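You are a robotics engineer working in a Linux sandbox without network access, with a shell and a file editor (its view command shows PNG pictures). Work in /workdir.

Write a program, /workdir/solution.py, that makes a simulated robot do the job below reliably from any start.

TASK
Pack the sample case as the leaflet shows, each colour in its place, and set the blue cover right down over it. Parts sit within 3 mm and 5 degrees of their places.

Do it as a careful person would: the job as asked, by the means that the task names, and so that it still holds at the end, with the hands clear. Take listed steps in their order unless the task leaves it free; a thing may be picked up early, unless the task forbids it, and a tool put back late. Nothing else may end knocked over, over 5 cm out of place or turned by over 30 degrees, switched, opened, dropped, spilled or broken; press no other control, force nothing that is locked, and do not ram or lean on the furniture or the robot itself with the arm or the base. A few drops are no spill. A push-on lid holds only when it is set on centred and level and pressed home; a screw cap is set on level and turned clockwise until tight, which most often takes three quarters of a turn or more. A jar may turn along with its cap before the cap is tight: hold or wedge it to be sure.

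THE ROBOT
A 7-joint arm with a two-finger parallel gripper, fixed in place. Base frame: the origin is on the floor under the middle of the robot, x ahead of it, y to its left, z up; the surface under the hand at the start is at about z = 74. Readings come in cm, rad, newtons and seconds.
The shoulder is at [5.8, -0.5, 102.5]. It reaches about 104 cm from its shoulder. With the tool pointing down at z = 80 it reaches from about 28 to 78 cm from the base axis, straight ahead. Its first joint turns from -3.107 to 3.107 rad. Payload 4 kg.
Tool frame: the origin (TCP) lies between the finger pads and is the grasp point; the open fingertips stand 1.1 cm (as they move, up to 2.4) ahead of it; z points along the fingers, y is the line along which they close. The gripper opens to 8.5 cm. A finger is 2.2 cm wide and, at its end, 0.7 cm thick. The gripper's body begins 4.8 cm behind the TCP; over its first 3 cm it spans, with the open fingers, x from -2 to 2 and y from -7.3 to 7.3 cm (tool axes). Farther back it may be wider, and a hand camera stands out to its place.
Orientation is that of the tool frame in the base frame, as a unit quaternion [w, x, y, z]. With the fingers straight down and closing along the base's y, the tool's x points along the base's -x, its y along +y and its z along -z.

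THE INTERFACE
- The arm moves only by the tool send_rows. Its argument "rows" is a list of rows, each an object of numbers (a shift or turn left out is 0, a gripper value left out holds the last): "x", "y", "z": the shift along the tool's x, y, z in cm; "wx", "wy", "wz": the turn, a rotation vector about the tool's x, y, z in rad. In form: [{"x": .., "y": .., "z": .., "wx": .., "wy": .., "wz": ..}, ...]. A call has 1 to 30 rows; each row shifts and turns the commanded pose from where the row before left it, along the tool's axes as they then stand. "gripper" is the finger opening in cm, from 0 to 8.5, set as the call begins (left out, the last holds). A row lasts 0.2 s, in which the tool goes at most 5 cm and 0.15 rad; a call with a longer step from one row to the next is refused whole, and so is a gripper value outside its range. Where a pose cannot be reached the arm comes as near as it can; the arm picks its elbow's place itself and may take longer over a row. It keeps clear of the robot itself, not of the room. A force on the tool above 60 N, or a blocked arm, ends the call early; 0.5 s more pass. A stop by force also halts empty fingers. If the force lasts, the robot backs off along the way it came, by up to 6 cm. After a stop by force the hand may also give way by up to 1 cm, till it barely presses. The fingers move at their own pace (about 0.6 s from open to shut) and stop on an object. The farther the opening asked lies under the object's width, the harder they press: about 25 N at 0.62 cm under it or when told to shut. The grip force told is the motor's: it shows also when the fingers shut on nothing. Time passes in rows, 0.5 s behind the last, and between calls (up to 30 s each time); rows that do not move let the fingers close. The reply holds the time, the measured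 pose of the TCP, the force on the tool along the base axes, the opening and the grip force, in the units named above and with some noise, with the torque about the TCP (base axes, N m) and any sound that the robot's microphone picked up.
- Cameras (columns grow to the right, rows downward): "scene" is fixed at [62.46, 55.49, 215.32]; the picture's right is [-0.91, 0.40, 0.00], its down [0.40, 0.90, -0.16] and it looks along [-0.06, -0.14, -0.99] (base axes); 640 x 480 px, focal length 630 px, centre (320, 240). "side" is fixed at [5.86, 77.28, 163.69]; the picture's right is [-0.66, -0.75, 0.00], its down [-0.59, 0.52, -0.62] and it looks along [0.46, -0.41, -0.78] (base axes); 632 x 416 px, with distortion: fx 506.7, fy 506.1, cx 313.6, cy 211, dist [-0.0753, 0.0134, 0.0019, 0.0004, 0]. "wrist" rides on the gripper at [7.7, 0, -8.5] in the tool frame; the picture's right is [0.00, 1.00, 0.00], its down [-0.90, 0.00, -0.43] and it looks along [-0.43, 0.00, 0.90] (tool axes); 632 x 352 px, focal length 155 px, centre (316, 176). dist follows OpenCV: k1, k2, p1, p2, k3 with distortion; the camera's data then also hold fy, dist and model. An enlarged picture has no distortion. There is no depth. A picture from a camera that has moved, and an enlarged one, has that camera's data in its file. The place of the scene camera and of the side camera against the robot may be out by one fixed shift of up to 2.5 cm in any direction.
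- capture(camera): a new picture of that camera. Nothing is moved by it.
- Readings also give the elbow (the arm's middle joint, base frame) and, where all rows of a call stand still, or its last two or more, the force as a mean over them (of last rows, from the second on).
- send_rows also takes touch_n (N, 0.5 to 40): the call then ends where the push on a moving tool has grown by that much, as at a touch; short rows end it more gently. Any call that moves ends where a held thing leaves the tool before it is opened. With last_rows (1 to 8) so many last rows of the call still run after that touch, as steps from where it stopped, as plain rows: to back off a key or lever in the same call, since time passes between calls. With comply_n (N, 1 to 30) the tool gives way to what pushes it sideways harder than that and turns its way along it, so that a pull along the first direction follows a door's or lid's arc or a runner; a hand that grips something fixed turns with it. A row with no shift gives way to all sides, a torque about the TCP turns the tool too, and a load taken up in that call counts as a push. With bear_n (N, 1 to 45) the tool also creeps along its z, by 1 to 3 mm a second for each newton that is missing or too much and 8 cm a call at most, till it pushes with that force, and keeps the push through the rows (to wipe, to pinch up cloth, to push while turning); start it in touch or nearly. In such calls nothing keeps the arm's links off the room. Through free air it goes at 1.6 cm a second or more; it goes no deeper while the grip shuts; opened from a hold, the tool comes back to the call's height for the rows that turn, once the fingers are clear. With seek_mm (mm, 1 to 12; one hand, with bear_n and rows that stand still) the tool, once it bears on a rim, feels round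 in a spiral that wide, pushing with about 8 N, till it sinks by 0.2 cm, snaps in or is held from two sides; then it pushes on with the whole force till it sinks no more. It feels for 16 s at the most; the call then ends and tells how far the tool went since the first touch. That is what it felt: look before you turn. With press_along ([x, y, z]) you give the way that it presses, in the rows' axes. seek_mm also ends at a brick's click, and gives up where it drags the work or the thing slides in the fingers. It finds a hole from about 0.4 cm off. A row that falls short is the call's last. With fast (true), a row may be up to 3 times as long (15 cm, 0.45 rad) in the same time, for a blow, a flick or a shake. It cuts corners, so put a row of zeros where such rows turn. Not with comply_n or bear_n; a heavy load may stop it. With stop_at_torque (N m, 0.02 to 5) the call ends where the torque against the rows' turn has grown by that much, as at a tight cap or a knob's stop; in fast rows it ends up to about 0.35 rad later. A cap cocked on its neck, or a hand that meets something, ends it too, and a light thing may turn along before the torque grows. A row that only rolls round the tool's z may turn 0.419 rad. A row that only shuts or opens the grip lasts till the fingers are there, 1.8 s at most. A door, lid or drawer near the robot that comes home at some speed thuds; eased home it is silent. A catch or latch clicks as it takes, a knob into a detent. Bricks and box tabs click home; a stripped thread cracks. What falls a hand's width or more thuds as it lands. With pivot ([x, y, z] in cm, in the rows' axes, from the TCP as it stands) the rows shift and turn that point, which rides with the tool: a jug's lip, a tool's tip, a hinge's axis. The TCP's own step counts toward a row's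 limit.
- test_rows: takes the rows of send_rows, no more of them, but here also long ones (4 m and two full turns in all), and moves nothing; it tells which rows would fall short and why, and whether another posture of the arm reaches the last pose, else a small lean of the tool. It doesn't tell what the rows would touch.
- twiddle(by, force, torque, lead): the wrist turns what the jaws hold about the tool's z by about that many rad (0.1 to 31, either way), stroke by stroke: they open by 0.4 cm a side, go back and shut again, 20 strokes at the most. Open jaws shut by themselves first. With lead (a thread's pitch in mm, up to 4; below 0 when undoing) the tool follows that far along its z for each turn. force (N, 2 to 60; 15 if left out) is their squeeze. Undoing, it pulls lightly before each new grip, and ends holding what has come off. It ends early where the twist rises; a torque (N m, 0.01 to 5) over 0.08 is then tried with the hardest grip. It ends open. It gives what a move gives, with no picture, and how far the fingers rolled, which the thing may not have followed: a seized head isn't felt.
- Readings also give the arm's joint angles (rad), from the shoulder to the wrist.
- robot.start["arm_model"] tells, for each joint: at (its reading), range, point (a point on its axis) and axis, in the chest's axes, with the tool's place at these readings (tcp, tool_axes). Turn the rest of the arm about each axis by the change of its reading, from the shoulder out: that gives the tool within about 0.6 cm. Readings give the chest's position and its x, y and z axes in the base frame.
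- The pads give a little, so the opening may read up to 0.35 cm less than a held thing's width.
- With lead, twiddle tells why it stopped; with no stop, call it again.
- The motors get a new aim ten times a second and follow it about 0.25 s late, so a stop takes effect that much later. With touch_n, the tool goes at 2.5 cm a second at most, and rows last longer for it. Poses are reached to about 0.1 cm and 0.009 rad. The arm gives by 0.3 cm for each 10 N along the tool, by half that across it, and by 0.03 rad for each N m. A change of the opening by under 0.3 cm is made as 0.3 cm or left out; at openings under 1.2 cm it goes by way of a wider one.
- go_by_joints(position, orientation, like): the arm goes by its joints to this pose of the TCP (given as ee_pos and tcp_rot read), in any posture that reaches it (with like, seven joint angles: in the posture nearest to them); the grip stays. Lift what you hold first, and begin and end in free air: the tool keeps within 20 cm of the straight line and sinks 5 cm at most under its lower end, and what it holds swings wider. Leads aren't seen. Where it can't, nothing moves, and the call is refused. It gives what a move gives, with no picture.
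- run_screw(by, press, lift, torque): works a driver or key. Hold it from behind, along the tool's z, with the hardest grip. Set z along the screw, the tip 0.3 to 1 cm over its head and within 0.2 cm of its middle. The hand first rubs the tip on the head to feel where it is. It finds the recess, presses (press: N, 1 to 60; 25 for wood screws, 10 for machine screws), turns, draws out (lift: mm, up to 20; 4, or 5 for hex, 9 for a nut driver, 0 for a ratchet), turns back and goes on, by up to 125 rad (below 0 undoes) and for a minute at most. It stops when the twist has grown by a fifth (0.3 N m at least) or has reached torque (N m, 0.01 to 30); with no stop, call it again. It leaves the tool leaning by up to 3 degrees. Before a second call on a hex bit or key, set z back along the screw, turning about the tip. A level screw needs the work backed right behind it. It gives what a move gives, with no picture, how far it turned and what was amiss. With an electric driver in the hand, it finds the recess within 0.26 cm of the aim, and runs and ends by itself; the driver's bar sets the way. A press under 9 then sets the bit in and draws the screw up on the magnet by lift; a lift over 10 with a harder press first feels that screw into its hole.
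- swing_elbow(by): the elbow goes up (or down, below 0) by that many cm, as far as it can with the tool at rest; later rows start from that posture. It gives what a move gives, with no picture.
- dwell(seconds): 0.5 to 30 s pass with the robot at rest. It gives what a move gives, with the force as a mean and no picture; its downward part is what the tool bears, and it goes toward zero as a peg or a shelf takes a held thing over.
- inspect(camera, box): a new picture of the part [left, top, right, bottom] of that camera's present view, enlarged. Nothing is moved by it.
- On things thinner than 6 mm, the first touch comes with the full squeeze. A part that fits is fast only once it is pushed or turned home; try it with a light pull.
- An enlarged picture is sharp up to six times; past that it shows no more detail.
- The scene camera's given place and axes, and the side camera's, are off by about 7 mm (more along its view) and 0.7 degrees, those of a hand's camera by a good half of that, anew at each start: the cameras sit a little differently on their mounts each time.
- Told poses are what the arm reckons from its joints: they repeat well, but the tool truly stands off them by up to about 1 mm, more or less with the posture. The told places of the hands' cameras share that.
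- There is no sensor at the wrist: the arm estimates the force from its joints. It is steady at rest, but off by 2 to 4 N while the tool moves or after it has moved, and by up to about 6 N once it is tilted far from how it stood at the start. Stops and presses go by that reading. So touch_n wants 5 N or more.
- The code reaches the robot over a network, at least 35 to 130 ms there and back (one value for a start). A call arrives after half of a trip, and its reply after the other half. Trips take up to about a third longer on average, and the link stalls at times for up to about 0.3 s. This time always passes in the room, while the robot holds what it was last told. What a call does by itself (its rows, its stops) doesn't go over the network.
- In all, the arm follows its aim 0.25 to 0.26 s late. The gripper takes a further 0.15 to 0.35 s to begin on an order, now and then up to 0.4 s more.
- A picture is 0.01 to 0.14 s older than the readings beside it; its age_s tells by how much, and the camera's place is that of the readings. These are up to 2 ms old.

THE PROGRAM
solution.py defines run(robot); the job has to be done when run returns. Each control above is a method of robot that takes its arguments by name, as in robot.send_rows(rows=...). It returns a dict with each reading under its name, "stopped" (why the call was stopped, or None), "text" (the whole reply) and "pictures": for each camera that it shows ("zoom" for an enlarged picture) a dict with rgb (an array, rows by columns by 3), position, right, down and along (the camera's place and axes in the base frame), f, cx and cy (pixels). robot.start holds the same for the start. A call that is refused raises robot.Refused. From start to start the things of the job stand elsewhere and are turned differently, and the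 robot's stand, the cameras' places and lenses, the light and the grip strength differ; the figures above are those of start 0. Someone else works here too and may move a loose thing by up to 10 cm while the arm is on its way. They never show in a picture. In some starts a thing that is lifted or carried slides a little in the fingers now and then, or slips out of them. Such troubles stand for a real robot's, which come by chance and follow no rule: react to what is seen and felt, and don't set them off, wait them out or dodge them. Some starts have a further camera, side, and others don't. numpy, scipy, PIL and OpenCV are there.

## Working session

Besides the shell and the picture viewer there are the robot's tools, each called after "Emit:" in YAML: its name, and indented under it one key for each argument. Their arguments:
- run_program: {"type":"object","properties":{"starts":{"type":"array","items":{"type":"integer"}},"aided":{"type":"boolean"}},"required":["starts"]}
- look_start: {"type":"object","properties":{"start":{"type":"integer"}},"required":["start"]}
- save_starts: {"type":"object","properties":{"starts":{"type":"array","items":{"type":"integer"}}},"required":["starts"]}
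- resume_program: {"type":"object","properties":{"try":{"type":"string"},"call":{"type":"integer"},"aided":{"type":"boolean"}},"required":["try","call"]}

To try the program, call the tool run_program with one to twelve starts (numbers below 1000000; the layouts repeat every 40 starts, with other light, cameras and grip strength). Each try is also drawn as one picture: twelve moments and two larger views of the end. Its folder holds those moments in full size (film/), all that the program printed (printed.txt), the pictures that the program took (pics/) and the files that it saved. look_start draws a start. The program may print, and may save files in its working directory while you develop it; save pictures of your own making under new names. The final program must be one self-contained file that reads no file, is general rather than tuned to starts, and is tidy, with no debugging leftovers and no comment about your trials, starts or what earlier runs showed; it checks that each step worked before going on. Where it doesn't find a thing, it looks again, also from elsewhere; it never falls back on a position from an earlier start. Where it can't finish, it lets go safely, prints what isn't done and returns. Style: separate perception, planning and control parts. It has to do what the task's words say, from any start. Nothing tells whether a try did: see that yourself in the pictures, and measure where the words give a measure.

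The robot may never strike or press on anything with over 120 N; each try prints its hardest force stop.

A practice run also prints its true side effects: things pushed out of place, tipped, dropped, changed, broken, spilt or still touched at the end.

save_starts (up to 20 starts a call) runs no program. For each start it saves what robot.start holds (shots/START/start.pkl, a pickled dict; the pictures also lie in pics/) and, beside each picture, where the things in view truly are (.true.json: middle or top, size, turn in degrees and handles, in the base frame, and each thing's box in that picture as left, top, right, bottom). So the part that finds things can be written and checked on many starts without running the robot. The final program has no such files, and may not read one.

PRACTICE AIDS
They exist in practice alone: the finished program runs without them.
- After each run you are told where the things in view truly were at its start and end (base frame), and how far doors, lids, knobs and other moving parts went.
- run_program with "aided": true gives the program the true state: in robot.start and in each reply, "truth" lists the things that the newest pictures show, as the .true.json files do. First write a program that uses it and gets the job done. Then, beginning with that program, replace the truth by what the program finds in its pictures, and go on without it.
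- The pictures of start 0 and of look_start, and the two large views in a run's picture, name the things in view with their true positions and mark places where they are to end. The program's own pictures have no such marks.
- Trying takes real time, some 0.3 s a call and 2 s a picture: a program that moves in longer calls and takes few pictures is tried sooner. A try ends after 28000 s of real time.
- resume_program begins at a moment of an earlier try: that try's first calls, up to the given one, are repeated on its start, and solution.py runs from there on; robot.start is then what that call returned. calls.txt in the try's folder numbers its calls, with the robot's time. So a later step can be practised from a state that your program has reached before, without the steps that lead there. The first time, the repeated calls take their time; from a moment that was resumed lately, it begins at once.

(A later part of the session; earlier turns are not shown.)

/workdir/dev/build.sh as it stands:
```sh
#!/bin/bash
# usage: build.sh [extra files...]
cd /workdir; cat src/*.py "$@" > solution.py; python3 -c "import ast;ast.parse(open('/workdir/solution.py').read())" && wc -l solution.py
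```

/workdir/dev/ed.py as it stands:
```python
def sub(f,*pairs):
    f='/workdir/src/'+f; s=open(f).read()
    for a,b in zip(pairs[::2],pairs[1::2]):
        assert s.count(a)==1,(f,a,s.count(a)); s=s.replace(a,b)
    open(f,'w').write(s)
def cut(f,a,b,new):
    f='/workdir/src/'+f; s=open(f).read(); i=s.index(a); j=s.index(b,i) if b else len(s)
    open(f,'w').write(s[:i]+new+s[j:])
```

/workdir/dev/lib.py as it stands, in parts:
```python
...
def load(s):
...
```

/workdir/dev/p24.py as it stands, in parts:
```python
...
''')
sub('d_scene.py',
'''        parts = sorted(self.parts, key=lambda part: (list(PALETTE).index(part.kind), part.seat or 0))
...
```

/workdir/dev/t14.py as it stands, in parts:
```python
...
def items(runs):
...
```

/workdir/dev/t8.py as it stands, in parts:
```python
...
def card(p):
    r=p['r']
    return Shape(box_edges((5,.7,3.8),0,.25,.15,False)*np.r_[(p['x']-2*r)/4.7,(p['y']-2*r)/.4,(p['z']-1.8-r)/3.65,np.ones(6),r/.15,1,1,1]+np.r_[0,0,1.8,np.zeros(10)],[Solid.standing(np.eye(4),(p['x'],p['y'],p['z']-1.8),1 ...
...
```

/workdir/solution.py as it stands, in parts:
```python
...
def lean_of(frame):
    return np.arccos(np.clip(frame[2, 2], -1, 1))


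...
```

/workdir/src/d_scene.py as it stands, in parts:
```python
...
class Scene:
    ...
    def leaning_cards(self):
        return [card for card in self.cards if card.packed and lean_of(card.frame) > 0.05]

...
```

```bash
cd /workdir && python3 dev/sum.py runs/023_start* 2>&1 | cut -c1-220 | head -80; for s in 802 808; do grep "seated pink" runs/023_start$s/trace.txt | tail -2; done; for s in 510 259; do grep -B8 "LET_GO" runs/023_start$s/trace.txt | tail -9 | cut -c1-200; done
```

```text
runs/023_start259  |blbo~ |yebos |rebos |grbo |orbos |pubos |brca |crcae |tecae |pica |grre |rere |coe~ END real 653 cpu 49
runs/023_start510  |blbo |yebo |rebo |grbo(-30) |orbos |pubo Fca |brcas |crcas |tecae |pica |grre |rere STRte |co(-40)e~~ END real 730 cpu 60
runs/023_start761  |blbos |yebo |rebo |grbos |orbos |pubos |brca |crca |teca |picas |grre |rere STRte |co(-50) END real 630 cpu 52
runs/023_start767  |blbo |yebo |rebo |grbo |orbos |pubos |brca |crca |teca |pica |grre |rere STRbr~ STRbr~ |co
    L502 the cover has moved ~ |co(-25) END real 741 cpu 65
runs/023_start802  |blbo |yebo(-25) |rebos |grbos |orbo(-25)s |pubo |brca |crca |teca |pica |grre |rere STRte~ |co(-35) END real 678 cpu 57
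runs/023_start808  |blbo~ |yebo |rebos |grbo |orbo(-30)s
    L206   seated orange bobbin False sup 0.83 view 0.71 col 0.94 [ 0. -0.  0.  0. -0. -0.] truth-err [ 0.102 -0.031 -0.043] tilt 0
    |pubo |brca |crca |tecae |picae
  L353 REAL-SLIP Fpica f(0.71 lean 1.06 tilt 61 e 0.0) |pica(-30)e
    L406   seated pink card False sup 0.36 view 0.75 col 0.03 [-0.     0.     0.    -0.     0.     3.142] truth-err [ 0.001 -0.021  0.004] tilt 0
    |grre |rere |co(-25) END real 679 cpu 75
runs/023_start843  |blbo~ |yebo |rebo |grbos |orbo
  L186 REAL-SLIP Forbo f(0.92 lean 1.56 tilt 90 e 0.2) |orbo(-45)
    L237   seated orange bobbin False sup 0.79 view 0.73 col 0.96 [ 0.  0. -0. -0. -0. -0.] truth-err [ 0.146 -0.057  0.064] tilt 0
    |pubos |brca(-25)s
    L307   seated brown card False sup 0.94 view 0.82 col 0.97 [ 0.  0.  0. -0.  0.  0.] truth-err [0.128 0.022 0.039] tilt 0
    |crca
    L345   seated cream card False sup 0.94 view 0.91 col 0.45 [ 0. -0.  0.  0.  0.  0.] truth-err [ 0.28  -0.058  0.074] tilt 0
    |teca |pica |grre |rere STRcr |co(-55)~ END real 719 cpu 59
runs/023_start849  |blbos |yebo |rebo |grbo |orbo |pubo |brca |crcae |tecae |picaes |grre |rere |coe~ END real 622 cpu 49
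runs/023_start884  |blbos |yebos |rebos |grbo |orbo |pubo
  L221 REAL-SLIP Fpubo~ f(0.89 lean 1.57 tilt 90 e 0.1) |pubo STOP |pubos |brca |crcas |teca |pica
    L418   seated pink card False sup 0.85 view 0.92 col 0.78 [ 0.  0.  0. -0.  0.  0.] truth-err [ 0.03  -0.031  0.145] tilt 0
    |grre~ |rere STRbr STRpi~ STRpi~ |co(-30)~ END real 825 cpu 72
runs/023_start890  |blbo |yebo |rebo |grbos |orbos |pubo |brcas |crca
    L294   seated cream card False sup 0.92 view 0.91 col 0.88 [0. 0. 0. 0. 0. 0.] truth-err [0.064 0.068 0.059] tilt 0
    |teca |pica |grre |rere |co STOP |co(-25) END real 669 cpu 56
runs/023_start925  |blbo |yebo |rebo |grbos |orbos |pubos |brca |crca |teca |pica |grre |rere STRbr~ |co(-30)e END real 676 cpu 53
runs/023_start966  |blbo |yebo |rebos |grbo STOP |grbo(-70)
    L153 the green bobbin has moved  Fgrbo f- f-~ f(0.68 lean 0.02 tilt 0 e 0.1) |grbos |orbos |puboss |brca |crca |teca |pica |grre |rere STRte~~ |co(-35)~ END real 775 cpu 72
  seated pink card True sup 0.52 view 0.96 col 0.91 [ 0.013 -0.14  -0.222 -0.037  0.002 -0.011] truth-err [-0.052  0.002 -0.184] tilt 0
  seated pink card True sup 0.58 view 0.92 col 0.88 [-0.011 -0.151 -0.141 -0.04  -0.002 -0.007] truth-err [-0.081  0.016 -0.117] tilt 0
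  seated pink card True sup 0.51 view 0.77 col 0.68 [-0.063 -0.027 -0.054 -0.012 -0.002 -0.003] truth-err [ 0.001 -0.001 -0.053] tilt 0
  seated pink card True sup 0.65 view 0.84 col 0.92 [-0.011 -0.15  -0.109 -0.029 -0.004 -0.002] truth-err [-0.039 -0.023 -0.101] tilt 0
    #339 t593.6 rows 10  at [67.4  22.03 91.92] err [ 0.122 -0.     0.116 -0.002  0.002  0.002] F [ 1.  -1.6 -1.2] w 6.99 
    #340 t596.4 rows 11 {'touch_n': 12} at [67.33 22.05 86.58] err [ 0.052  0.02   0.042 -0.002 -0.     0.002] F [ 3.3 -0.5  0.4] w 6.99 
  picture 68 zoom 1.7
  in_hand cover sup 0.92 view 0.66 col 0.91 [ 0.001 -0.014 -0.002 -0.001 -0.    -0.   ] truth-err [-0.024 -0.021  0.057] tilt 0 0.1s
    #342 t597.4 rows 1  at [67.25 22.04 86.33] err [-0.019  0.021  0.039 -0.001  0.002 -0.   ] F [ 1.8 -1.3 -0.5] w 6.99 
    #343 t602.4 rows 30 {'touch_n': 8} at [67.29 21.98 84.38] err [ 0.021 -0.039  1.339  0.001 -0.004 -0.   ] F [ 2.5 -3.4  1.1] w 6.99 stopped in row 22: the force on the tool changed by as much as w
    #344 t604.0 rows 5  at [67.14 22.47 84.49] err [ 0.081 -0.325 -0.04  -0.008 -0.002 -0.001] F [ 2.7 -5.2 -1. ] w 6.99 
    #345 t606.1 rows 14 {'touch_n': 8} at [67.11 22.68 84.37] err [ 0.019  0.015  1.356  0.005 -0.005  0.003] F [ 1.1 -3.   0.4] w 6.99 stopped in row 7: the force on the tool changed by as much as wa
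LET_GO
    #328 t555.4 rows 4  at [48.71 15.97 92.  ] err [ 0.07  -0.012 -0.016 -0.006 -0.    -0.001] F [-0.1 -1.2 -0.6] w 7.0 
    #329 t558.3 rows 11 {'touch_n': 12} at [48.63 15.96 86.77] err [-0.01  -0.022  0.076 -0.004  0.001 -0.001] F [ 0.5  0.4 -0.8] w 7.0 
  picture 67 zoom 1.2
  in_hand cover sup 0.98 view 0.84 col 0.90 [ 0.006 -0.01  -0.002 -0.001 -0.    -0.   ] truth-err [-0.043 -0.006  0.043] tilt 0 0.1s
    #331 t559.6 rows 1  at [48.64 15.98 86.51] err [ 0.001  0.001  0.071  0.003 -0.006  0.005] F [-0.1 -1.5 -0.3] w 7.0 
    #332 t564.9 rows 30 {'touch_n': 8} at [48.67 15.96 84.61] err [ 0.031 -0.019  1.421  0.003 -0.004  0.001] F [ 1.3 -1.3 -0.6] w 7.0 stopped in row 23: the force on the tool changed by as much as wa
    #333 t566.5 rows 5  at [48.55 16.55 84.74] err [ 0.118 -0.202 -0.02  -0.009 -0.005  0.003] F [ 1.3 -4.   0.6] w 7.0 
    #334 t568.5 rows 14 {'touch_n': 8} at [48.55 16.52 84.64] err [ 0.071 -0.151  1.388  0.002 -0.004  0.   ] F [ 1.7 -3.9  1.8] w 7.0 stopped in row 7: the force on the tool changed by as much as was
LET_GO
```

```bash
cd /workdir && python3 - <<'E'
import pickle,glob,numpy as np
for r in sorted(glob.glob('runs/02[23]_start*')):
    P=pickle.load(open(r+'/pics.pkl','rb'))
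    last={}
    for p in P:
        for k,v in p['truth'].items(): last[k]=v
    print(r,{k.split()[0]+k.split()[-1][:2]:v['tilt'] for k,v in last.items() if v.get('tilt') and k!='leaflet'})
E
grep -n -A12 "STRAIGHTEN pink" runs/023_start884/trace.txt | cut -c1-200 | head -40; grep "seated pink" runs/023_start884/trace.txt | cut -c1-160;  grep "seated brown" runs/023_start767/trace.txt | cut -c1-160
```

```text
runs/022_start259 {}
runs/022_start383 {}
runs/022_start424 {}
runs/022_start469 {}
runs/022_start510 {'tealca': 1, 'caseco': 1}
runs/022_start552 {}
runs/022_start593 {}
runs/022_start635 {}
runs/022_start676 {'brownca': 1}
runs/022_start718 {}
runs/022_start77 {}
runs/022_start95 {}
runs/023_start259 {}
runs/023_start510 {}
runs/023_start761 {}
runs/023_start767 {}
runs/023_start802 {}
runs/023_start808 {}
runs/023_start843 {}
runs/023_start849 {}
runs/023_start884 {}
runs/023_start890 {}
runs/023_start925 {}
runs/023_start966 {}
513:STRAIGHTEN pink card
514-    #372 t644.4 rows 1 {'gripper': 0.0} at [54.17 24.18 85.67] err [-0.012 -0.019 -0.04  -0.001 -0.002  0.002] F [ 0.  -0.8  0.9] w 0.0 
515-    #374 t645.8 rows 4  at [47.13 24.28 85.66] err [-0.036  0.006 -0.049 -0.001 -0.004 -0.001] F [ 0.2 -1.   1.1] w 0.0 
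516-    #375 t647.3 rows 5 {'touch_n': 10} at [47.17 24.31 83.58] err [ 0.004  0.036  0.001 -0.001 -0.004 -0.001] F [0.5 1.3 1.3] w 0.0 
517-    #376 t649.8 rows 12 {'touch_n': 6} at [47.22 24.31 83.22] err [ 0.054  0.036  0.741 -0.002  0.003 -0.001] F [ 0.1 -1.2  0.6] w 0.0 stopped in row 10: the force on the tool changed by as much a
518-    #377 t651.4 rows 5  at [46.78 24.31 83.24] err [-0.038  0.021  0.12  -0.001  0.005 -0.001] F [ 0.  -0.6  3. ] w 0.0 
519-    #378 t653.0 rows 5  at [46.74 24.25 85.63] err [-0.063 -0.047 -0.08   0.001  0.004 -0.001] F [ 0.5 -0.5  0.6] w 0.0 
520-CHECK_PACKED
521-    #380 t658.2 rows 23  at [39.72 25.28 92.62] err [ 0.045  0.083  0.023  0.003  0.001 -0.001] F [-0.7 -1.   0.7] w 0.0 
522-  picture 74 zoom 2.2
523-    #383 t661.0 rows 8  at [ 39.73  25.19 108.11] err [ 0.057 -0.    -0.006  0.004  0.002  0.002] F [-0.7 -0.2  0.1] w 0.0 
524-    swing True [ 40.796   3.048 108.129] [-0.29, -0.099, 0.04, 1.972, -0.531, 1.114, 1.367]
525-    #385 t672.4 rows 8  at [40.71  3.04 92.53] err [-0.105  0.013 -0.066 -0.002 -0.002 -0.   ] F [ 1.7 -0.3  2.1] w 0.0 
--
541:STRAIGHTEN pink card
542-    #387 t676.8 rows 1 {'gripper': 0.0} at [40.74  3.1  92.61] err [-0.053  0.018 -0.009 -0.001 -0.001 -0.   ] F [ 1.8 -0.4  1.9] w 0.0 
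543-    #389 t679.5 rows 10  at [46.67 24.33 85.75] err [-0.005  0.028  0.043  0.001 -0.004  0.001] F [-0.3 -0.3  0.7] w 0.0 
544-    #390 t681.2 rows 5 {'touch_n': 10} at [46.72 24.38 83.7 ] err [ 0.045  0.078  0.043  0.002 -0.006  0.001] F [-0.5 -0.3  0.5] w 0.0 
545-    #391 t683.7 rows 12 {'touch_n': 6} at [46.74 24.36 83.27] err [0.065 0.058 0.713 0.001 0.004 0.001] F [0.7 0.4 1.4] w 0.0 stopped in row 9: the force on the tool changed by as much as was aske
546-    #392 t685.4 rows 6  at [47.17 24.33 83.26] err [0.055 0.014 0.088 0.001 0.004 0.001] F [0.2 0.  3.8] w 0.0 
547-    #393 t687.0 rows 5  at [47.22 24.35 85.69] err [ 0.083  0.028 -0.019  0.001  0.002  0.001] F [-0.5  0.   0. ] w 0.0 
548-CHECK_PACKED
549-    #395 t692.3 rows 23  at [39.63 25.25 92.63] err [-0.037  0.031  0.018  0.001 -0.003 -0.001] F [-0.8 -0.7  0.7] w 0.0 
550-  picture 76 zoom 2.2
551-    #398 t695.4 rows 8  at [ 39.64  25.12 108.07] err [ 0.008 -0.041 -0.04   0.003  0.     0.002] F [-1.1 -0.3 -0.3] w 0.0 
552-    swing True [ 40.804   3.035 108.165] [-0.281, -0.105, 0.054, 1.983, -0.541, 1.105, 1.375]
553-    #400 t706.8 rows 8  at [40.8   3.02 92.53] err [-0.017 -0.02  -0.077 -0.002  0.001 -0.003] F [ 1.5 -1.4  3.1] w 0.0 
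  seated pink card False sup 0.85 view 0.92 col 0.78 [ 0.  0.  0. -0.  0.  0.] truth-err [ 0.03  -0.031  0.145] tilt 0
  seated pink card True sup 0.71 view 0.83 col 0.50 [-0.056 -0.058 -0.115 -0.034 -0.001 -0.004] truth-err [-0.069 -0.042 -0.013] tilt 0
  seated pink card True sup 0.51 view 0.93 col 0.67 [ 0.047 -0.161 -0.243 -0.051  0.003 -0.007] truth-err [-0.083 -0.023 -0.111] tilt 0
  seated pink card True sup 0.56 view 0.76 col 0.89 [ 0.054 -0.002 -0.176  0.065  0.002 -0.01 ] truth-err [-0.043 -0.002 -0.029] tilt 4
  seated pink card True sup 0.72 view 0.84 col 0.72 [ 0.074 -0.157 -0.285 -0.048  0.004 -0.003] truth-err [-0.094 -0.024 -0.137] tilt 0
  seated brown card True sup 0.57 view 0.65 col 0.54 [-0.015 -0.032  0.093 -0.005  0.001 -0.002] truth-err [-0.108  0.142  0.164] tilt 1
  seated brown card True sup 0.79 view 0.73 col 0.95 [ 0.09  -0.068  0.016 -0.083  0.004 -0.009] truth-err [-0.108  0.067  0.062] tilt 5
  seated brown card True sup 0.83 view 0.73 col 0.96 [ 0.041 -0.023 -0.057 -0.072  0.001 -0.01 ] truth-err [0.038 0.084 0.009] tilt 4
  seated brown card True sup 0.62 view 0.75 col 0.94 [ 0.069 -0.087 -0.073 -0.007  0.004 -0.01 ] truth-err [ 0.007  0.049 -0.028] tilt 0
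  seated brown card True sup 0.61 view 0.76 col 0.91 [ 0.089 -0.048 -0.004  0.008  0.006 -0.011] truth-err [-0.015  0.031  0.051] tilt 0
```

```bash
cd /workdir/dev && cat > p25.py <<'E'
from ed import *
sub('d_scene.py','lean_of(card.frame) > 0.05]','lean_of(card.frame) > 0.058]')
E
python3 p25.py; cd ..; dev/build.sh; grep -n -i "truth\|open(\|pickle\|debug\|trace\|print(" solution.py; md5sum solution.py; tail -15 solution.py
```

```text
2363 solution.py
2331:            print(f"Setback: {failure}.")
2362:        print(f"Not in place: {', '.join(map(str, left))}." if left
6184267560c78fed551e09aee96dba83  solution.py
            self._attempt(lambda: self.handler.put_down(on_table))
        if not pilot.held:
            self._attempt(pilot.rise)
            self._attempt(lambda: hand.grip(8.5))


def run(robot):
    job = Job(robot)
    try:
        job.work()
    finally:
        job.withdraw()
        left = job.scene.still_to_pack()
        print(f"Not in place: {', '.join(map(str, left))}." if left
              else "The case is packed and covered.")
```

Emit:
run_program:
  starts: [1011,1052,1093,1134,1216,1257,1298,1340,1381,1422,1465,1506]

```text
start 1011: the program ran to its end; ended at 720 s after 408 calls; force stops 0; side effects: none; picture: runs/024_start1011/film.png
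truly, at the start (base frame, cm): sample case middle [61.3, 14.9, 76.5], turned -95.0 degrees; blue silk bobbin middle [43.2, 13.1, 76.6], turned 0.0 degrees; yellow silk bobbin middle [45.0, 54.2, 76.6], turned 10.0 degrees; red silk bobbin middle [74.7, 17.2, 76.6], turned 173.0 degrees; green silk bobbin middle [55.6, 35.3, 76.6], turned 44.0 degrees; orange silk bobbin middle [45.0, 23.1, 76.6], turned 89.0 degrees; purple silk bobbin middle [54.0, 48.6, 76.6], turned -26.0 degrees; pink wool card middle [65.7, -6.5, 77.3], turned -90.0 degrees; teal wool card middle [56.7, -6.5, 77.3], turned -90.0 degrees; cream wool card middle [70.2, -6.5, 77.3], turned -90.0 degrees; brown wool card middle [61.2, -6.5, 77.3], turned -90.0 degrees; green braid reel middle [66.0, -21.1, 75.0], turned -23.0 degrees; red braid reel middle [45.3, -1.9, 75.0], turned 163.0 degrees; case cover middle [73.4, 56.2, 78.6], turned -94.0 degrees
truly, at the end (base frame, cm): sample case middle [61.2, 15.0, 76.5], turned -95.0 degrees; blue silk bobbin middle [66.7, 24.0, 77.8], turned 12.0 degrees; yellow silk bobbin middle [66.4, 20.2, 77.8], turned 16.0 degrees; red silk bobbin middle [66.1, 16.4, 77.8], turned -136.0 degrees; green silk bobbin middle [65.7, 12.7, 77.8], turned 58.0 degrees; orange silk bobbin middle [65.4, 8.9, 77.8], turned 124.0 degrees; purple silk bobbin middle [65.1, 5.1, 77.8], turned -3.0 degrees; pink wool card middle [55.9, 23.5, 78.0], turned 85.0 degrees; teal wool card middle [58.4, 23.2, 78.0], turned 85.0 degrees; cream wool card middle [60.7, 23.0, 78.0], turned 85.0 degrees; brown wool card middle [63.1, 22.8, 78.0], turned 85.0 degrees; green braid reel middle [58.5, 15.1, 77.6], turned 47.0 degrees; red braid reel middle [57.8, 7.5, 77.6], turned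 -171.0 degrees; case cover middle [61.3, 15.0, 79.8], turned -95.0 degrees
Setback: what the fingers held has slipped out.
The case is packed and covered.

start 1052: the program ran to its end; ended at 588 s after 347 calls; force stops 0; side effects: none; picture: runs/024_start1052/film.png
truly, at the start (base frame, cm): sample case middle [53.2, 18.9, 76.5], turned -143.0 degrees; blue silk bobbin middle [28.2, 39.4, 76.6], turned -172.0 degrees; yellow silk bobbin middle [32.9, 50.9, 76.6], turned 100.0 degrees; red silk bobbin middle [37.3, 58.3, 76.6], turned 142.0 degrees; green silk bobbin middle [38.9, 50.9, 76.6], turned 90.0 degrees; orange silk bobbin middle [29.5, 29.0, 76.6], turned -38.0 degrees; purple silk bobbin middle [40.1, 46.5, 76.6], turned -5.0 degrees; pink wool card middle [50.8, -1.5, 77.3], turned -90.0 degrees; teal wool card middle [41.8, -1.5, 77.3], turned -90.0 degrees; cream wool card middle [55.3, -1.5, 77.3], turned -90.0 degrees; brown wool card middle [46.3, -1.5, 77.3], turned -90.0 degrees; green braid reel middle [33.3, 10.1, 75.0], turned 161.0 degrees; red braid reel middle [45.9, -26.4, 75.0], turned -108.0 degrees; case cover middle [57.8, 54.4, 78.6], turned 72.0 degrees
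truly, at the end (base frame, cm): sample case middle [53.5, 19.0, 76.5], turned -143.0 degrees; blue silk bobbin middle [63.9, 21.0, 77.8], turned 150.0 degrees; yellow silk bobbin middle [60.9, 18.7, 77.8], turned 65.0 degrees; red silk bobbin middle [57.8, 16.4, 77.8], turned 101.0 degrees; green silk bobbin middle [54.8, 14.1, 77.8], turned 42.0 degrees; orange silk bobbin middle [51.8, 11.9, 77.8], turned -63.0 degrees; purple silk bobbin middle [48.8, 9.5, 77.8], turned -26.0 degrees; pink wool card middle [56.2, 28.7, 78.0], turned 37.0 degrees; teal wool card middle [57.6, 26.7, 78.0], turned 37.0 degrees; cream wool card middle [59.2, 24.6, 78.0], turned 37.0 degrees; brown wool card middle [60.5, 22.9, 78.0], turned 37.0 degrees; green braid reel middle [51.7, 21.1, 77.6], turned -161.0 degrees; red braid reel middle [45.6, 16.5, 77.6], turned -83.0 degrees; case cover middle [53.5, 19.0, 79.8], turned 37.0 degrees
The case is packed and covered.

start 1093: the program ran to its end; ended at 668 s after 401 calls; force stops 0; side effects: none; picture: runs/024_start1093/film.png
truly, at the start (base frame, cm): sample case middle [53.0, 35.0, 76.5], turned -90.0 degrees; blue silk bobbin middle [64.8, 41.3, 76.6], turned -5.0 degrees; yellow silk bobbin middle [34.9, 69.6, 76.6], turned 15.0 degrees; red silk bobbin middle [40.5, 56.5, 76.6], turned 131.0 degrees; green silk bobbin middle [34.5, 54.0, 76.6], turned 115.0 degrees; orange silk bobbin middle [45.4, 78.1, 76.6], turned 154.0 degrees; purple silk bobbin middle [39.4, 27.0, 76.6], turned -179.0 degrees; pink wool card middle [55.7, 13.5, 77.3], turned -90.0 degrees; teal wool card middle [46.7, 13.5, 77.3], turned -90.0 degrees; cream wool card middle [60.2, 13.5, 77.3], turned -90.0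 degrees; brown wool card middle [51.2, 13.5, 77.3], turned -90.0 degrees; green braid reel middle [70.6, 31.2, 75.0], turned 161.0 degrees; red braid reel middle [53.4, 2.9, 75.0], turned -98.0 degrees; case cover middle [67.2, 66.5, 78.6], turned -117.0 degrees; leaflet middle [89.9, 27.0, 87.3], turned -90.0 degrees
truly, at the end (base frame, cm): sample case middle [53.0, 35.1, 76.5], turned -90.0 degrees; blue silk bobbin middle [57.7, 44.7, 77.8], turned 17.0 degrees; yellow silk bobbin middle [57.6, 40.9, 77.8], turned 19.0 degrees; red silk bobbin middle [57.7, 37.1, 77.8], turned 145.0 degrees; green silk bobbin middle [57.6, 33.3, 77.8], turned 132.0 degrees; orange silk bobbin middle [57.7, 29.5, 77.8], turned -174.0 degrees; purple silk bobbin middle [57.6, 25.7, 77.8], turned -150.0 degrees; pink wool card middle [46.9, 43.1, 78.0], turned -89.0 degrees; teal wool card middle [49.4, 43.1, 78.0], turned -90.0 degrees; cream wool card middle [51.8, 43.1, 78.0], turned -90.0 degrees; brown wool card middle [54.0, 43.1, 78.0], turned -90.0 degrees; green braid reel middle [50.2, 35.0, 77.6], turned 177.0 degrees; red braid reel middle [50.2, 27.3, 77.6], turned -68.0 degrees; case cover middle [53.0, 35.2, 79.8], turned -90.0 degrees
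Setback: what the fingers held has slipped out.
The case is packed and covered.

start 1134: the program ran to its end; ended at 606 s after 362 calls; force stops 0; side effects: none; picture: runs/024_start1134/film.png
truly, at the start (base frame, cm): sample case middle [45.2, 23.3, 76.5], turned 84.0 degrees; blue silk bobbin middle [38.1, 70.0, 76.6], turned -76.0 degrees; yellow silk bobbin middle [42.4, 60.8, 76.6], turned -41.0 degrees; red silk bobbin middle [58.6, 31.0, 76.6], turned 35.0 degrees; green silk bobbin middle [40.7, 46.6, 76.6], turned 164.0 degrees; orange silk bobbin middle [56.2, 45.2, 76.6], turned 36.0 degrees; purple silk bobbin middle [34.2, 55.0, 76.6], turned 157.0 degrees; pink wool card middle [55.7, 3.5, 77.3], turned -90.0 degrees; teal wool card middle [46.7, 3.5, 77.3], turned -90.0 degrees; cream wool card middle [60.2, 3.5, 77.3], turned -90.0 degrees; brown wool card middle [51.2, 3.5, 77.3], turned -90.0 degrees; green braid reel middle [51.2, -7.7, 75.0], turned -89.0 degrees; red braid reel middle [46.2, -18.8, 75.0], turned 20.0 degrees; case cover middle [66.5, 59.6, 78.6], turned 9.0 degrees
truly, at the end (base frame, cm): sample case middle [45.3, 23.3, 76.5], turned 84.0 degrees; blue silk bobbin middle [39.6, 14.4, 77.8], turned 127.0 degrees; yellow silk bobbin middle [40.0, 18.1, 77.8], turned 178.0 degrees; red silk bobbin middle [40.4, 22.0, 77.8], turned 78.0 degrees; green silk bobbin middle [40.8, 25.7, 77.8], turned 177.0 degrees; orange silk bobbin middle [41.2, 29.4, 77.8], turned 30.0 degrees; purple silk bobbin middle [41.7, 33.2, 77.8], turned 154.0 degrees; pink wool card middle [50.4, 14.7, 78.0], turned -97.0 degrees; teal wool card middle [48.1, 14.9, 78.0], turned -96.0 degrees; cream wool card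 middle [45.6, 15.2, 78.0], turned -97.0 degrees; brown wool card middle [43.3, 15.4, 78.0], turned -96.0 degrees; green braid reel middle [48.2, 23.2, 77.6], turned -21.0 degrees; red braid reel middle [48.9, 30.8, 77.6], turned 87.0 degrees; case cover middle [45.2, 23.4, 79.8], turned 84.0 degrees; leaflet middle [84.6, 20.1, 87.3], turned -94.0 degrees
The case is packed and covered.

start 1216: the program ran to its end; ended at 611 s after 376 calls; force stops 0; side effects: none; picture: runs/024_start1216/film.png
truly, at the start (base frame, cm): sample case middle [53.1, 27.2, 76.5], turned 4.0 degrees; blue silk bobbin middle [65.5, 42.3, 76.6], turned -79.0 degrees; yellow silk bobbin middle [53.2, 45.1, 76.6], turned -24.0 degrees; red silk bobbin middle [59.7, 42.5, 76.6], turned -3.0 degrees; green silk bobbin middle [45.1, 47.5, 76.6], turned 6.0 degrees; orange silk bobbin middle [42.2, 56.9, 76.6], turned -127.0 degrees; purple silk bobbin middle [36.7, 69.5, 76.6], turned 34.0 degrees; pink wool card middle [55.8, 3.5, 77.3], turned -90.0 degrees; teal wool card middle [46.8, 3.5, 77.3], turned -90.0 degrees; cream wool card middle [60.2, 3.5, 77.3], turned -90.0 degrees; brown wool card middle [51.3, 3.5, 77.3], turned -90.0 degrees; green braid reel middle [70.7, 2.8, 75.0], turned -67.0 degrees; red braid reel middle [43.7, -5.7, 75.0], turned -38.0 degrees; case cover middle [62.9, 61.6, 78.6], turned -19.0 degrees
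truly, at the end (base frame, cm): sample case middle [53.3, 27.4, 76.5], turned 4.0 degrees; blue silk bobbin middle [43.6, 31.5, 77.8], turned -116.0 degrees; yellow silk bobbin middle [47.3, 31.7, 77.8], turned -59.0 degrees; red silk bobbin middle [51.2, 31.9, 77.8], turned -26.0 degrees; green silk bobbin middle [54.9, 32.2, 77.8], turned 155.0 degrees; orange silk bobbin middle [58.7, 32.5, 77.8], turned -169.0 degrees; purple silk bobbin middle [62.5, 32.7, 77.8], turned -37.0 degrees; pink wool card middle [45.7, 20.9, 78.0], turned 4.0 degrees; teal wool card middle [45.5, 23.2, 78.0], turned 4.0 degrees; cream wool card middle [45.4, 25.6, 78.0], turned -176.0 degrees; brown wool card middle [45.2, 28.1, 78.0], turned -176.0 degrees; green braid reel middle [53.7, 24.6, 77.6], turned -47.0 degrees; red braid reel middle [61.3, 25.1, 77.6], turned -34.0 degrees; case cover middle [53.4, 27.5, 79.8], turned 4.0 degrees; leaflet middle [89.4, 16.7, 87.3], turned -81.0 degrees
Setback: what the fingers held has slipped out.
The case is packed and covered.

start 1257: the program ran to its end; ended at 557 s after 345 calls; force stops 0; side effects: none; picture: runs/024_start1257/film.png
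truly, at the start (base frame, cm): sample case middle [57.2, 10.6, 76.5], turned 178.0 degrees; blue silk bobbin middle [63.6, 24.4, 76.6], turned -86.0 degrees; yellow silk bobbin middle [54.6, 53.3, 76.6], turned -108.0 degrees; red silk bobbin middle [49.5, 33.8, 76.6], turned 153.0 degrees; green silk bobbin middle [38.0, 55.6, 76.6], turned 111.0 degrees; orange silk bobbin middle [38.0, 26.4, 76.6], turned -20.0 degrees; purple silk bobbin middle [35.1, 35.4, 76.6], turned -161.0 degrees; pink wool card middle [55.8, -6.5, 77.3], turned -90.0 degrees; teal wool card middle [46.8, -6.5, 77.3], turned -90.0 degrees; cream wool card middle [60.2, -6.5, 77.3], turned -90.0 degrees; brown wool card middle [51.3, -6.5, 77.3], turned -90.0 degrees; green braid reel middle [37.7, -12.3, 75.0], turned 38.0 degrees; red braid reel middle [59.8, -26.2, 75.0], turned -147.0 degrees; case cover middle [67.4, 44.6, 78.6], turned -87.0 degrees
truly, at the end (base frame, cm): sample case middle [57.3, 10.6, 76.5], turned 178.0 degrees; blue silk bobbin middle [66.7, 5.6, 77.8], turned -105.0 degrees; yellow silk bobbin middle [62.8, 5.7, 77.8], turned -110.0 degrees; red silk bobbin middle [59.0, 5.8, 77.8], turned 134.0 degrees; green silk bobbin middle [55.2, 6.0, 77.8], turned 60.0 degrees; orange silk bobbin middle [51.4, 6.2, 77.8], turned -56.0 degrees; purple silk bobbin middle [47.7, 6.3, 77.8], turned 162.0 degrees; pink wool card middle [65.5, 16.3, 78.0], turned -2.0 degrees; teal wool card middle [65.4, 14.1, 78.0], turned -2.0 degrees; cream wool card middle [65.3, 11.6, 78.0], turned -2.0 degrees; brown wool card middle [65.2, 9.2, 78.0], turned -2.0 degrees; green braid reel middle [57.2, 13.4, 77.6], turned 69.0 degrees; red braid reel middle [49.7, 13.8, 77.6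], turned -73.0 degrees; case cover middle [57.3, 10.7, 79.8], turned -2.0 degrees
The case is packed and covered.

start 1298: the program ran to its end; ended at 610 s after 337 calls; force stops 0; side effects: none; picture: runs/024_start1298/film.png
truly, at the start (base frame, cm): sample case middle [50.7, 14.7, 76.5], turned -88.0 degrees; blue silk bobbin middle [48.3, 32.4, 76.6], turned -34.0 degrees; yellow silk bobbin middle [41.5, 36.9, 76.6], turned -164.0 degrees; red silk bobbin middle [36.7, -0.6, 76.6], turned -82.0 degrees; green silk bobbin middle [47.1, 44.8, 76.6], turned -60.0 degrees; orange silk bobbin middle [38.7, 44.7, 76.6], turned -156.0 degrees; purple silk bobbin middle [47.5, 55.1, 76.6], turned 106.0 degrees; pink wool card middle [55.7, -6.5, 77.3], turned -90.0 degrees; teal wool card middle [46.7, -6.5, 77.3], turned -90.0 degrees; cream wool card middle [60.2, -6.5, 77.3], turned -90.0 degrees; brown wool card middle [51.2, -6.5, 77.3], turned -90.0 degrees; green braid reel middle [62.1, -24.7, 75.0], turned 77.0 degrees; red braid reel middle [38.0, -9.0, 75.0], turned -107.0 degrees; case cover middle [72.5, 50.6, 78.6], turned -172.0 degrees; leaflet middle [84.3, 8.6, 87.3], turned -94.0 degrees
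truly, at the end (base frame, cm): sample case middle [50.8, 14.8, 76.5], turned -88.0 degrees; blue silk bobbin middle [55.1, 24.5, 77.8], turned -30.0 degrees; yellow silk bobbin middle [55.2, 20.7, 77.8], turned -126.0 degrees; red silk bobbin middle [55.4, 16.9, 77.8], turned 11.0 degrees; green silk bobbin middle [55.6, 13.1, 77.8], turned -41.0 degrees; orange silk bobbin middle [55.7, 9.3, 77.8], turned -146.0 degrees; purple silk bobbin middle [55.9, 5.5, 77.8], turned 132.0 degrees; pink wool card middle [44.5, 22.6, 78.0], turned 93.0 degrees; teal wool card middle [46.9, 22.6, 78.0], turned 92.0 degrees; cream wool card middle [49.3, 22.7, 78.0], turned 92.0 degrees; brown wool card middle [51.6, 22.8, 78.0], turned 92.0 degrees; green braid reel middle [48.0, 14.5, 77.6], turned 169.0 degrees; red braid reel middle [48.4, 6.8, 77.6], turned -117.0 degrees; case cover middle [50.8, 14.9, 79.8], turned -88.0 degrees; leaflet middle [84.3, 8.6, 87.3], turned -94.0 degrees
The case is packed and covered.

start 1340: the program ran to its end; ended at 630 s after 393 calls; force stops 0; side effects: none; picture: runs/024_start1340/film.png
truly, at the start (base frame, cm): sample case middle [51.2, 36.7, 76.5], turned 85.0 degrees; blue silk bobbin middle [65.0, 39.7, 76.6], turned 127.0 degrees; yellow silk bobbin middle [37.2, 51.4, 76.6], turned -174.0 degrees; red silk bobbin middle [40.6, 63.6, 76.6], turned -25.0 degrees; green silk bobbin middle [37.8, 57.4, 76.6], turned 93.0 degrees; orange silk bobbin middle [31.2, 57.7, 76.6], turned 63.0 degrees; purple silk bobbin middle [45.1, 58.4, 76.6], turned 106.0 degrees; pink wool card middle [55.8, 13.5, 77.3], turned -90.0 degrees; teal wool card middle [46.8, 13.5, 77.3], turned -90.0 degrees;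 cream wool card middle [60.2, 13.5, 77.3], turned -90.0 degrees; brown wool card middle [51.3, 13.5, 77.3], turned -90.0 degrees; green braid reel middle [41.6, 4.7, 75.0], turned -86.0 degrees; red braid reel middle [57.0, 1.0, 75.0], turned -141.0 degrees; case cover middle [62.0, 71.9, 78.6], turned 93.0 degrees
truly, at the end (base frame, cm): sample case middle [51.3, 36.7, 76.5], turned 84.0 degrees; blue silk bobbin middle [45.7, 27.7, 77.8], turned 138.0 degrees; yellow silk bobbin middle [46.0, 31.5, 77.8], turned 177.0 degrees; red silk bobbin middle [46.5, 35.3, 77.8], turned -2.0 degrees; green silk bobbin middle [46.8, 39.1, 77.8], turned 99.0 degrees; orange silk bobbin middle [47.1, 42.9, 77.8], turned 71.0 degrees; purple silk bobbin middle [47.5, 46.7, 77.8], turned 126.0 degrees; pink wool card middle [56.5, 28.2, 78.0], turned -96.0 degrees; teal wool card middle [54.3, 28.4, 78.0], turned -96.0 degrees; cream wool card middle [51.7, 28.6, 78.0], turned -96.0 degrees; brown wool card middle [49.3, 28.8, 78.0], turned -96.0 degrees; green braid reel middle [54.1, 36.6, 77.6], turned -31.0 degrees; red braid reel middle [54.9, 44.2, 77.6], turned -101.0 degrees; case cover middle [51.2, 36.7, 79.8], turned 84.0 degrees; leaflet middle [88.8, 41.7, 87.3], turned -98.0 degrees
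The case is packed and covered.

start 1381: the program ran to its end; ended at 631 s after 363 calls; force stops 0; side effects: none; picture: runs/024_start1381/film.png
truly, at the start (base frame, cm): sample case middle [64.6, 20.3, 76.5], turned -87.0 degrees; blue silk bobbin middle [47.7, 47.9, 76.6], turned -73.0 degrees; yellow silk bobbin middle [45.2, 62.9, 76.6], turned 1.0 degrees; red silk bobbin middle [42.5, 49.9, 76.6], turned -149.0 degrees; green silk bobbin middle [46.8, 19.9, 76.6], turned 167.0 degrees; orange silk bobbin middle [51.4, 38.3, 76.6], turned 178.0 degrees; purple silk bobbin middle [48.5, 30.8, 76.6], turned 126.0 degrees; pink wool card middle [60.7, -1.5, 77.3], turned -90.0 degrees; teal wool card middle [51.7, -1.5, 77.3], turned -90.0 degrees; cream wool card middle [65.2, -1.5, 77.3], turned -90.0 degrees; brown wool card middle [56.2, -1.5, 77.3], turned -90.0 degrees; green braid reel middle [42.7, -10.8, 75.0], turned -168.0 degrees; red braid reel middle [58.8, -12.0, 75.0], turned 165.0 degrees; case cover middle [67.8, 51.2, 78.6], turned -94.0 degrees
truly, at the end (base frame, cm): sample case middle [64.6, 20.5, 76.5], turned -87.0 degrees; blue silk bobbin middle [68.8, 30.3, 77.8], turned -56.0 degrees; yellow silk bobbin middle [69.0, 26.5, 77.8], turned 9.0 degrees; red silk bobbin middle [69.2, 22.6, 77.8], turned -152.0 degrees; green silk bobbin middle [69.4, 18.9, 77.8], turned -142.0 degrees; orange silk bobbin middle [69.6, 15.1, 77.8], turned -142.0 degrees; purple silk bobbin middle [69.8, 11.3, 77.8], turned 171.0 degrees; pink wool card middle [58.1, 28.1, 78.0], turned 93.0 degrees; teal wool card middle [60.5, 28.2, 78.0], turned 94.0 degrees; cream wool card middle [62.9, 28.3, 78.0], turned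 93.0 degrees; brown wool card middle [65.3, 28.5, 78.0], turned 93.0 degrees; green braid reel middle [61.8, 20.1, 77.6], turned -89.0 degrees; red braid reel middle [62.3, 12.6, 77.6], turned -147.0 degrees; case cover middle [64.7, 20.5, 79.8], turned -87.0 degrees; leaflet middle [91.0, 26.8, 87.3], turned -93.0 degrees
Setback: the cover has moved.
The case is packed and covered.

start 1422: the program ran to its end; ended at 867 s after 521 calls; force stops 0; side effects: none; picture: runs/024_start1422/film.png
truly, at the start (base frame, cm): sample case middle [46.7, 21.4, 76.5], turned -125.0 degrees; blue silk bobbin middle [46.7, 44.5, 76.6], turned -93.0 degrees; yellow silk bobbin middle [40.7, 44.7, 76.6], turned 43.0 degrees; red silk bobbin middle [44.1, 57.6, 76.6], turned 6.0 degrees; green silk bobbin middle [34.2, 62.4, 76.6], turned -24.0 degrees; orange silk bobbin middle [41.1, 49.8, 76.6], turned 25.0 degrees; purple silk bobbin middle [64.6, 23.8, 76.6], turned 0.0 degrees; pink wool card middle [55.7, -1.5, 77.3], turned -90.0 degrees; teal wool card middle [46.7, -1.5, 77.3], turned -90.0 degrees; cream wool card middle [60.2, -1.5, 77.3], turned -90.0 degrees; brown wool card middle [51.2, -1.5, 77.3], turned -90.0 degrees; green braid reel middle [59.6, -16.3, 75.0], turned 155.0 degrees; red braid reel middle [45.8, -15.0, 75.0], turned 27.0 degrees; case cover middle [66.7, 54.2, 78.6], turned -63.0 degrees
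truly, at the end (base frame, cm): sample case middle [48.1, 15.8, 76.5], turned -146.0 degrees; blue silk bobbin middle [58.6, 17.2, 77.8], turned -133.0 degrees; yellow silk bobbin middle [55.4, 15.1, 77.8], turned 10.0 degrees; red silk bobbin middle [52.3, 13.0, 77.8], turned -35.0 degrees; green silk bobbin middle [49.1, 10.9, 77.8], turned -64.0 degrees; orange silk bobbin middle [46.0, 8.8, 77.8], turned -5.0 degrees; purple silk bobbin middle [42.9, 6.6, 77.8], turned -9.0 degrees; pink wool card middle [51.4, 25.3, 78.0], turned 34.0 degrees; teal wool card middle [52.7, 23.3, 78.0], turned 34.0 degrees; cream wool card middle [54.0, 21.3, 78.0], turned 34.0 degrees; brown wool card middle [55.3, 19.3, 78.0], turned 34.0 degrees; green braid reel middle [46.4, 18.0, 77.6], turned -170.0 degrees; red braid reel middle [40.1, 13.8, 77.6], turned 62.0 degrees; case cover middle [48.2, 15.8, 79.8], turned -146.0 degrees
Setback: the teal card would not go into its place.
Setback: the teal card cannot be set down as it is held.
The case is packed and covered.

start 1465: the program ran to its end; ended at 619 s after 365 calls; force stops 0; side effects: none; picture: runs/024_start1465/film.png
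truly, at the start (base frame, cm): sample case middle [66.9, 22.2, 76.5], turned -101.0 degrees; blue silk bobbin middle [59.7, 45.3, 76.6], turned -110.0 degrees; yellow silk bobbin middle [53.9, 41.7, 76.6], turned -6.0 degrees; red silk bobbin middle [48.1, 15.8, 76.6], turned -23.0 degrees; green silk bobbin middle [49.3, 21.8, 76.6], turned 46.0 degrees; orange silk bobbin middle [47.1, 47.8, 76.6], turned -63.0 degrees; purple silk bobbin middle [48.5, 34.3, 76.6], turned -117.0 degrees; pink wool card middle [65.7, -1.5, 77.3], turned -90.0 degrees; teal wool card middle [56.7, -1.5, 77.3], turned -90.0 degrees; cream wool card middle [70.2, -1.5, 77.3], turned -90.0 degrees; brown wool card middle [61.2, -1.5, 77.3], turned -90.0 degrees; green braid reel middle [76.3, 0.2, 75.0], turned -136.0 degrees; red braid reel middle [75.7, -15.5, 75.0], turned -101.0 degrees; case cover middle [76.9, 60.4, 78.6], turned -54.0 degrees
truly, at the end (base frame, cm): sample case middle [66.9, 22.3, 76.5], turned -101.0 degrees; blue silk bobbin middle [73.3, 30.7, 77.8], turned -152.0 degrees; yellow silk bobbin middle [72.5, 27.0, 77.8], turned 6.0 degrees; red silk bobbin middle [71.8, 23.3, 77.8], turned -29.0 degrees; green silk bobbin middle [71.1, 19.6, 77.8], turned 76.0 degrees; orange silk bobbin middle [70.3, 15.8, 77.8], turned -49.0 degrees; purple silk bobbin middle [69.6, 12.2, 77.8], turned -92.0 degrees; pink wool card middle [62.5, 31.3, 78.0], turned 79.0 degrees; teal wool card middle [64.9, 30.8, 78.0], turned 79.0 degrees; cream wool card middle [67.2, 30.4, 78.0], turned 79.0 degrees; brown wool card middle [69.6, 29.9, 78.0], turned 79.0 degrees; green braid reel middle [64.1, 22.6, 77.6], turned -87.0 degrees; red braid reel middle [62.6, 15.2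, 77.6], turned -66.0 degrees; case cover middle [66.9, 22.3, 79.8], turned -101.0 degrees
The case is packed and covered.

start 1506: the program ran to its end; ended at 577 s after 340 calls; force stops 0; side effects: none; picture: runs/024_start1506/film.png
truly, at the start (base frame, cm): sample case middle [65.3, 32.7, 76.5], turned -97.0 degrees; blue silk bobbin middle [42.0, 41.2, 76.6], turned 170.0 degrees; yellow silk bobbin middle [53.8, 79.3, 76.6], turned 120.0 degrees; red silk bobbin middle [57.7, 52.0, 76.6], turned -179.0 degrees; green silk bobbin middle [45.9, 33.7, 76.6], turned -130.0 degrees; orange silk bobbin middle [48.4, 27.9, 76.6], turned 91.0 degrees; purple silk bobbin middle [52.3, 47.2, 76.6], turned 159.0 degrees; pink wool card middle [65.8, 8.5, 77.3], turned -90.0 degrees; teal wool card middle [56.8, 8.5, 77.3], turned -90.0 degrees; cream wool card middle [70.3, 8.5, 77.3], turned -90.0 degrees; brown wool card middle [61.3, 8.5, 77.3], turned -90.0 degrees; green braid reel middle [76.8, 14.2, 75.0], turned -76.0 degrees; red braid reel middle [47.3, 5.3, 75.0], turned 178.0 degrees; case cover middle [78.6, 63.5, 78.6], turned -123.0 degrees
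truly, at the end (base frame, cm): sample case middle [65.4, 32.9, 76.5], turned -97.0 degrees; blue silk bobbin middle [71.2, 41.7, 77.8], turned 104.0 degrees; yellow silk bobbin middle [70.7, 38.0, 77.8], turned 144.0 degrees; red silk bobbin middle [70.3, 34.2, 77.8], turned -175.0 degrees; green silk bobbin middle [69.8, 30.4, 77.8], turned -145.0 degrees; orange silk bobbin middle [69.4, 26.7, 77.8], turned 128.0 degrees; purple silk bobbin middle [68.9, 22.9, 77.8], turned -178.0 degrees; pink wool card middle [60.6, 41.5, 78.0], turned -97.0 degrees; teal wool card middle [62.7, 41.2, 78.0], turned -97.0 degrees; cream wool card middle [65.2, 40.9, 78.0], turned -97.0 degrees; brown wool card middle [67.6, 40.6, 78.0], turned -97.0 degrees; green braid reel middle [62.6, 33.0, 77.6], turned -53.0 degrees; red braid reel middle [61.7, 25.5, 77.6], turned -159.0 degrees; case cover middle [65.4, 32.9, 79.8], turned -97.0 degrees; leaflet middle [93.8, 18.8, 87.3], turned -94.0 degrees
The case is packed and covered.
```

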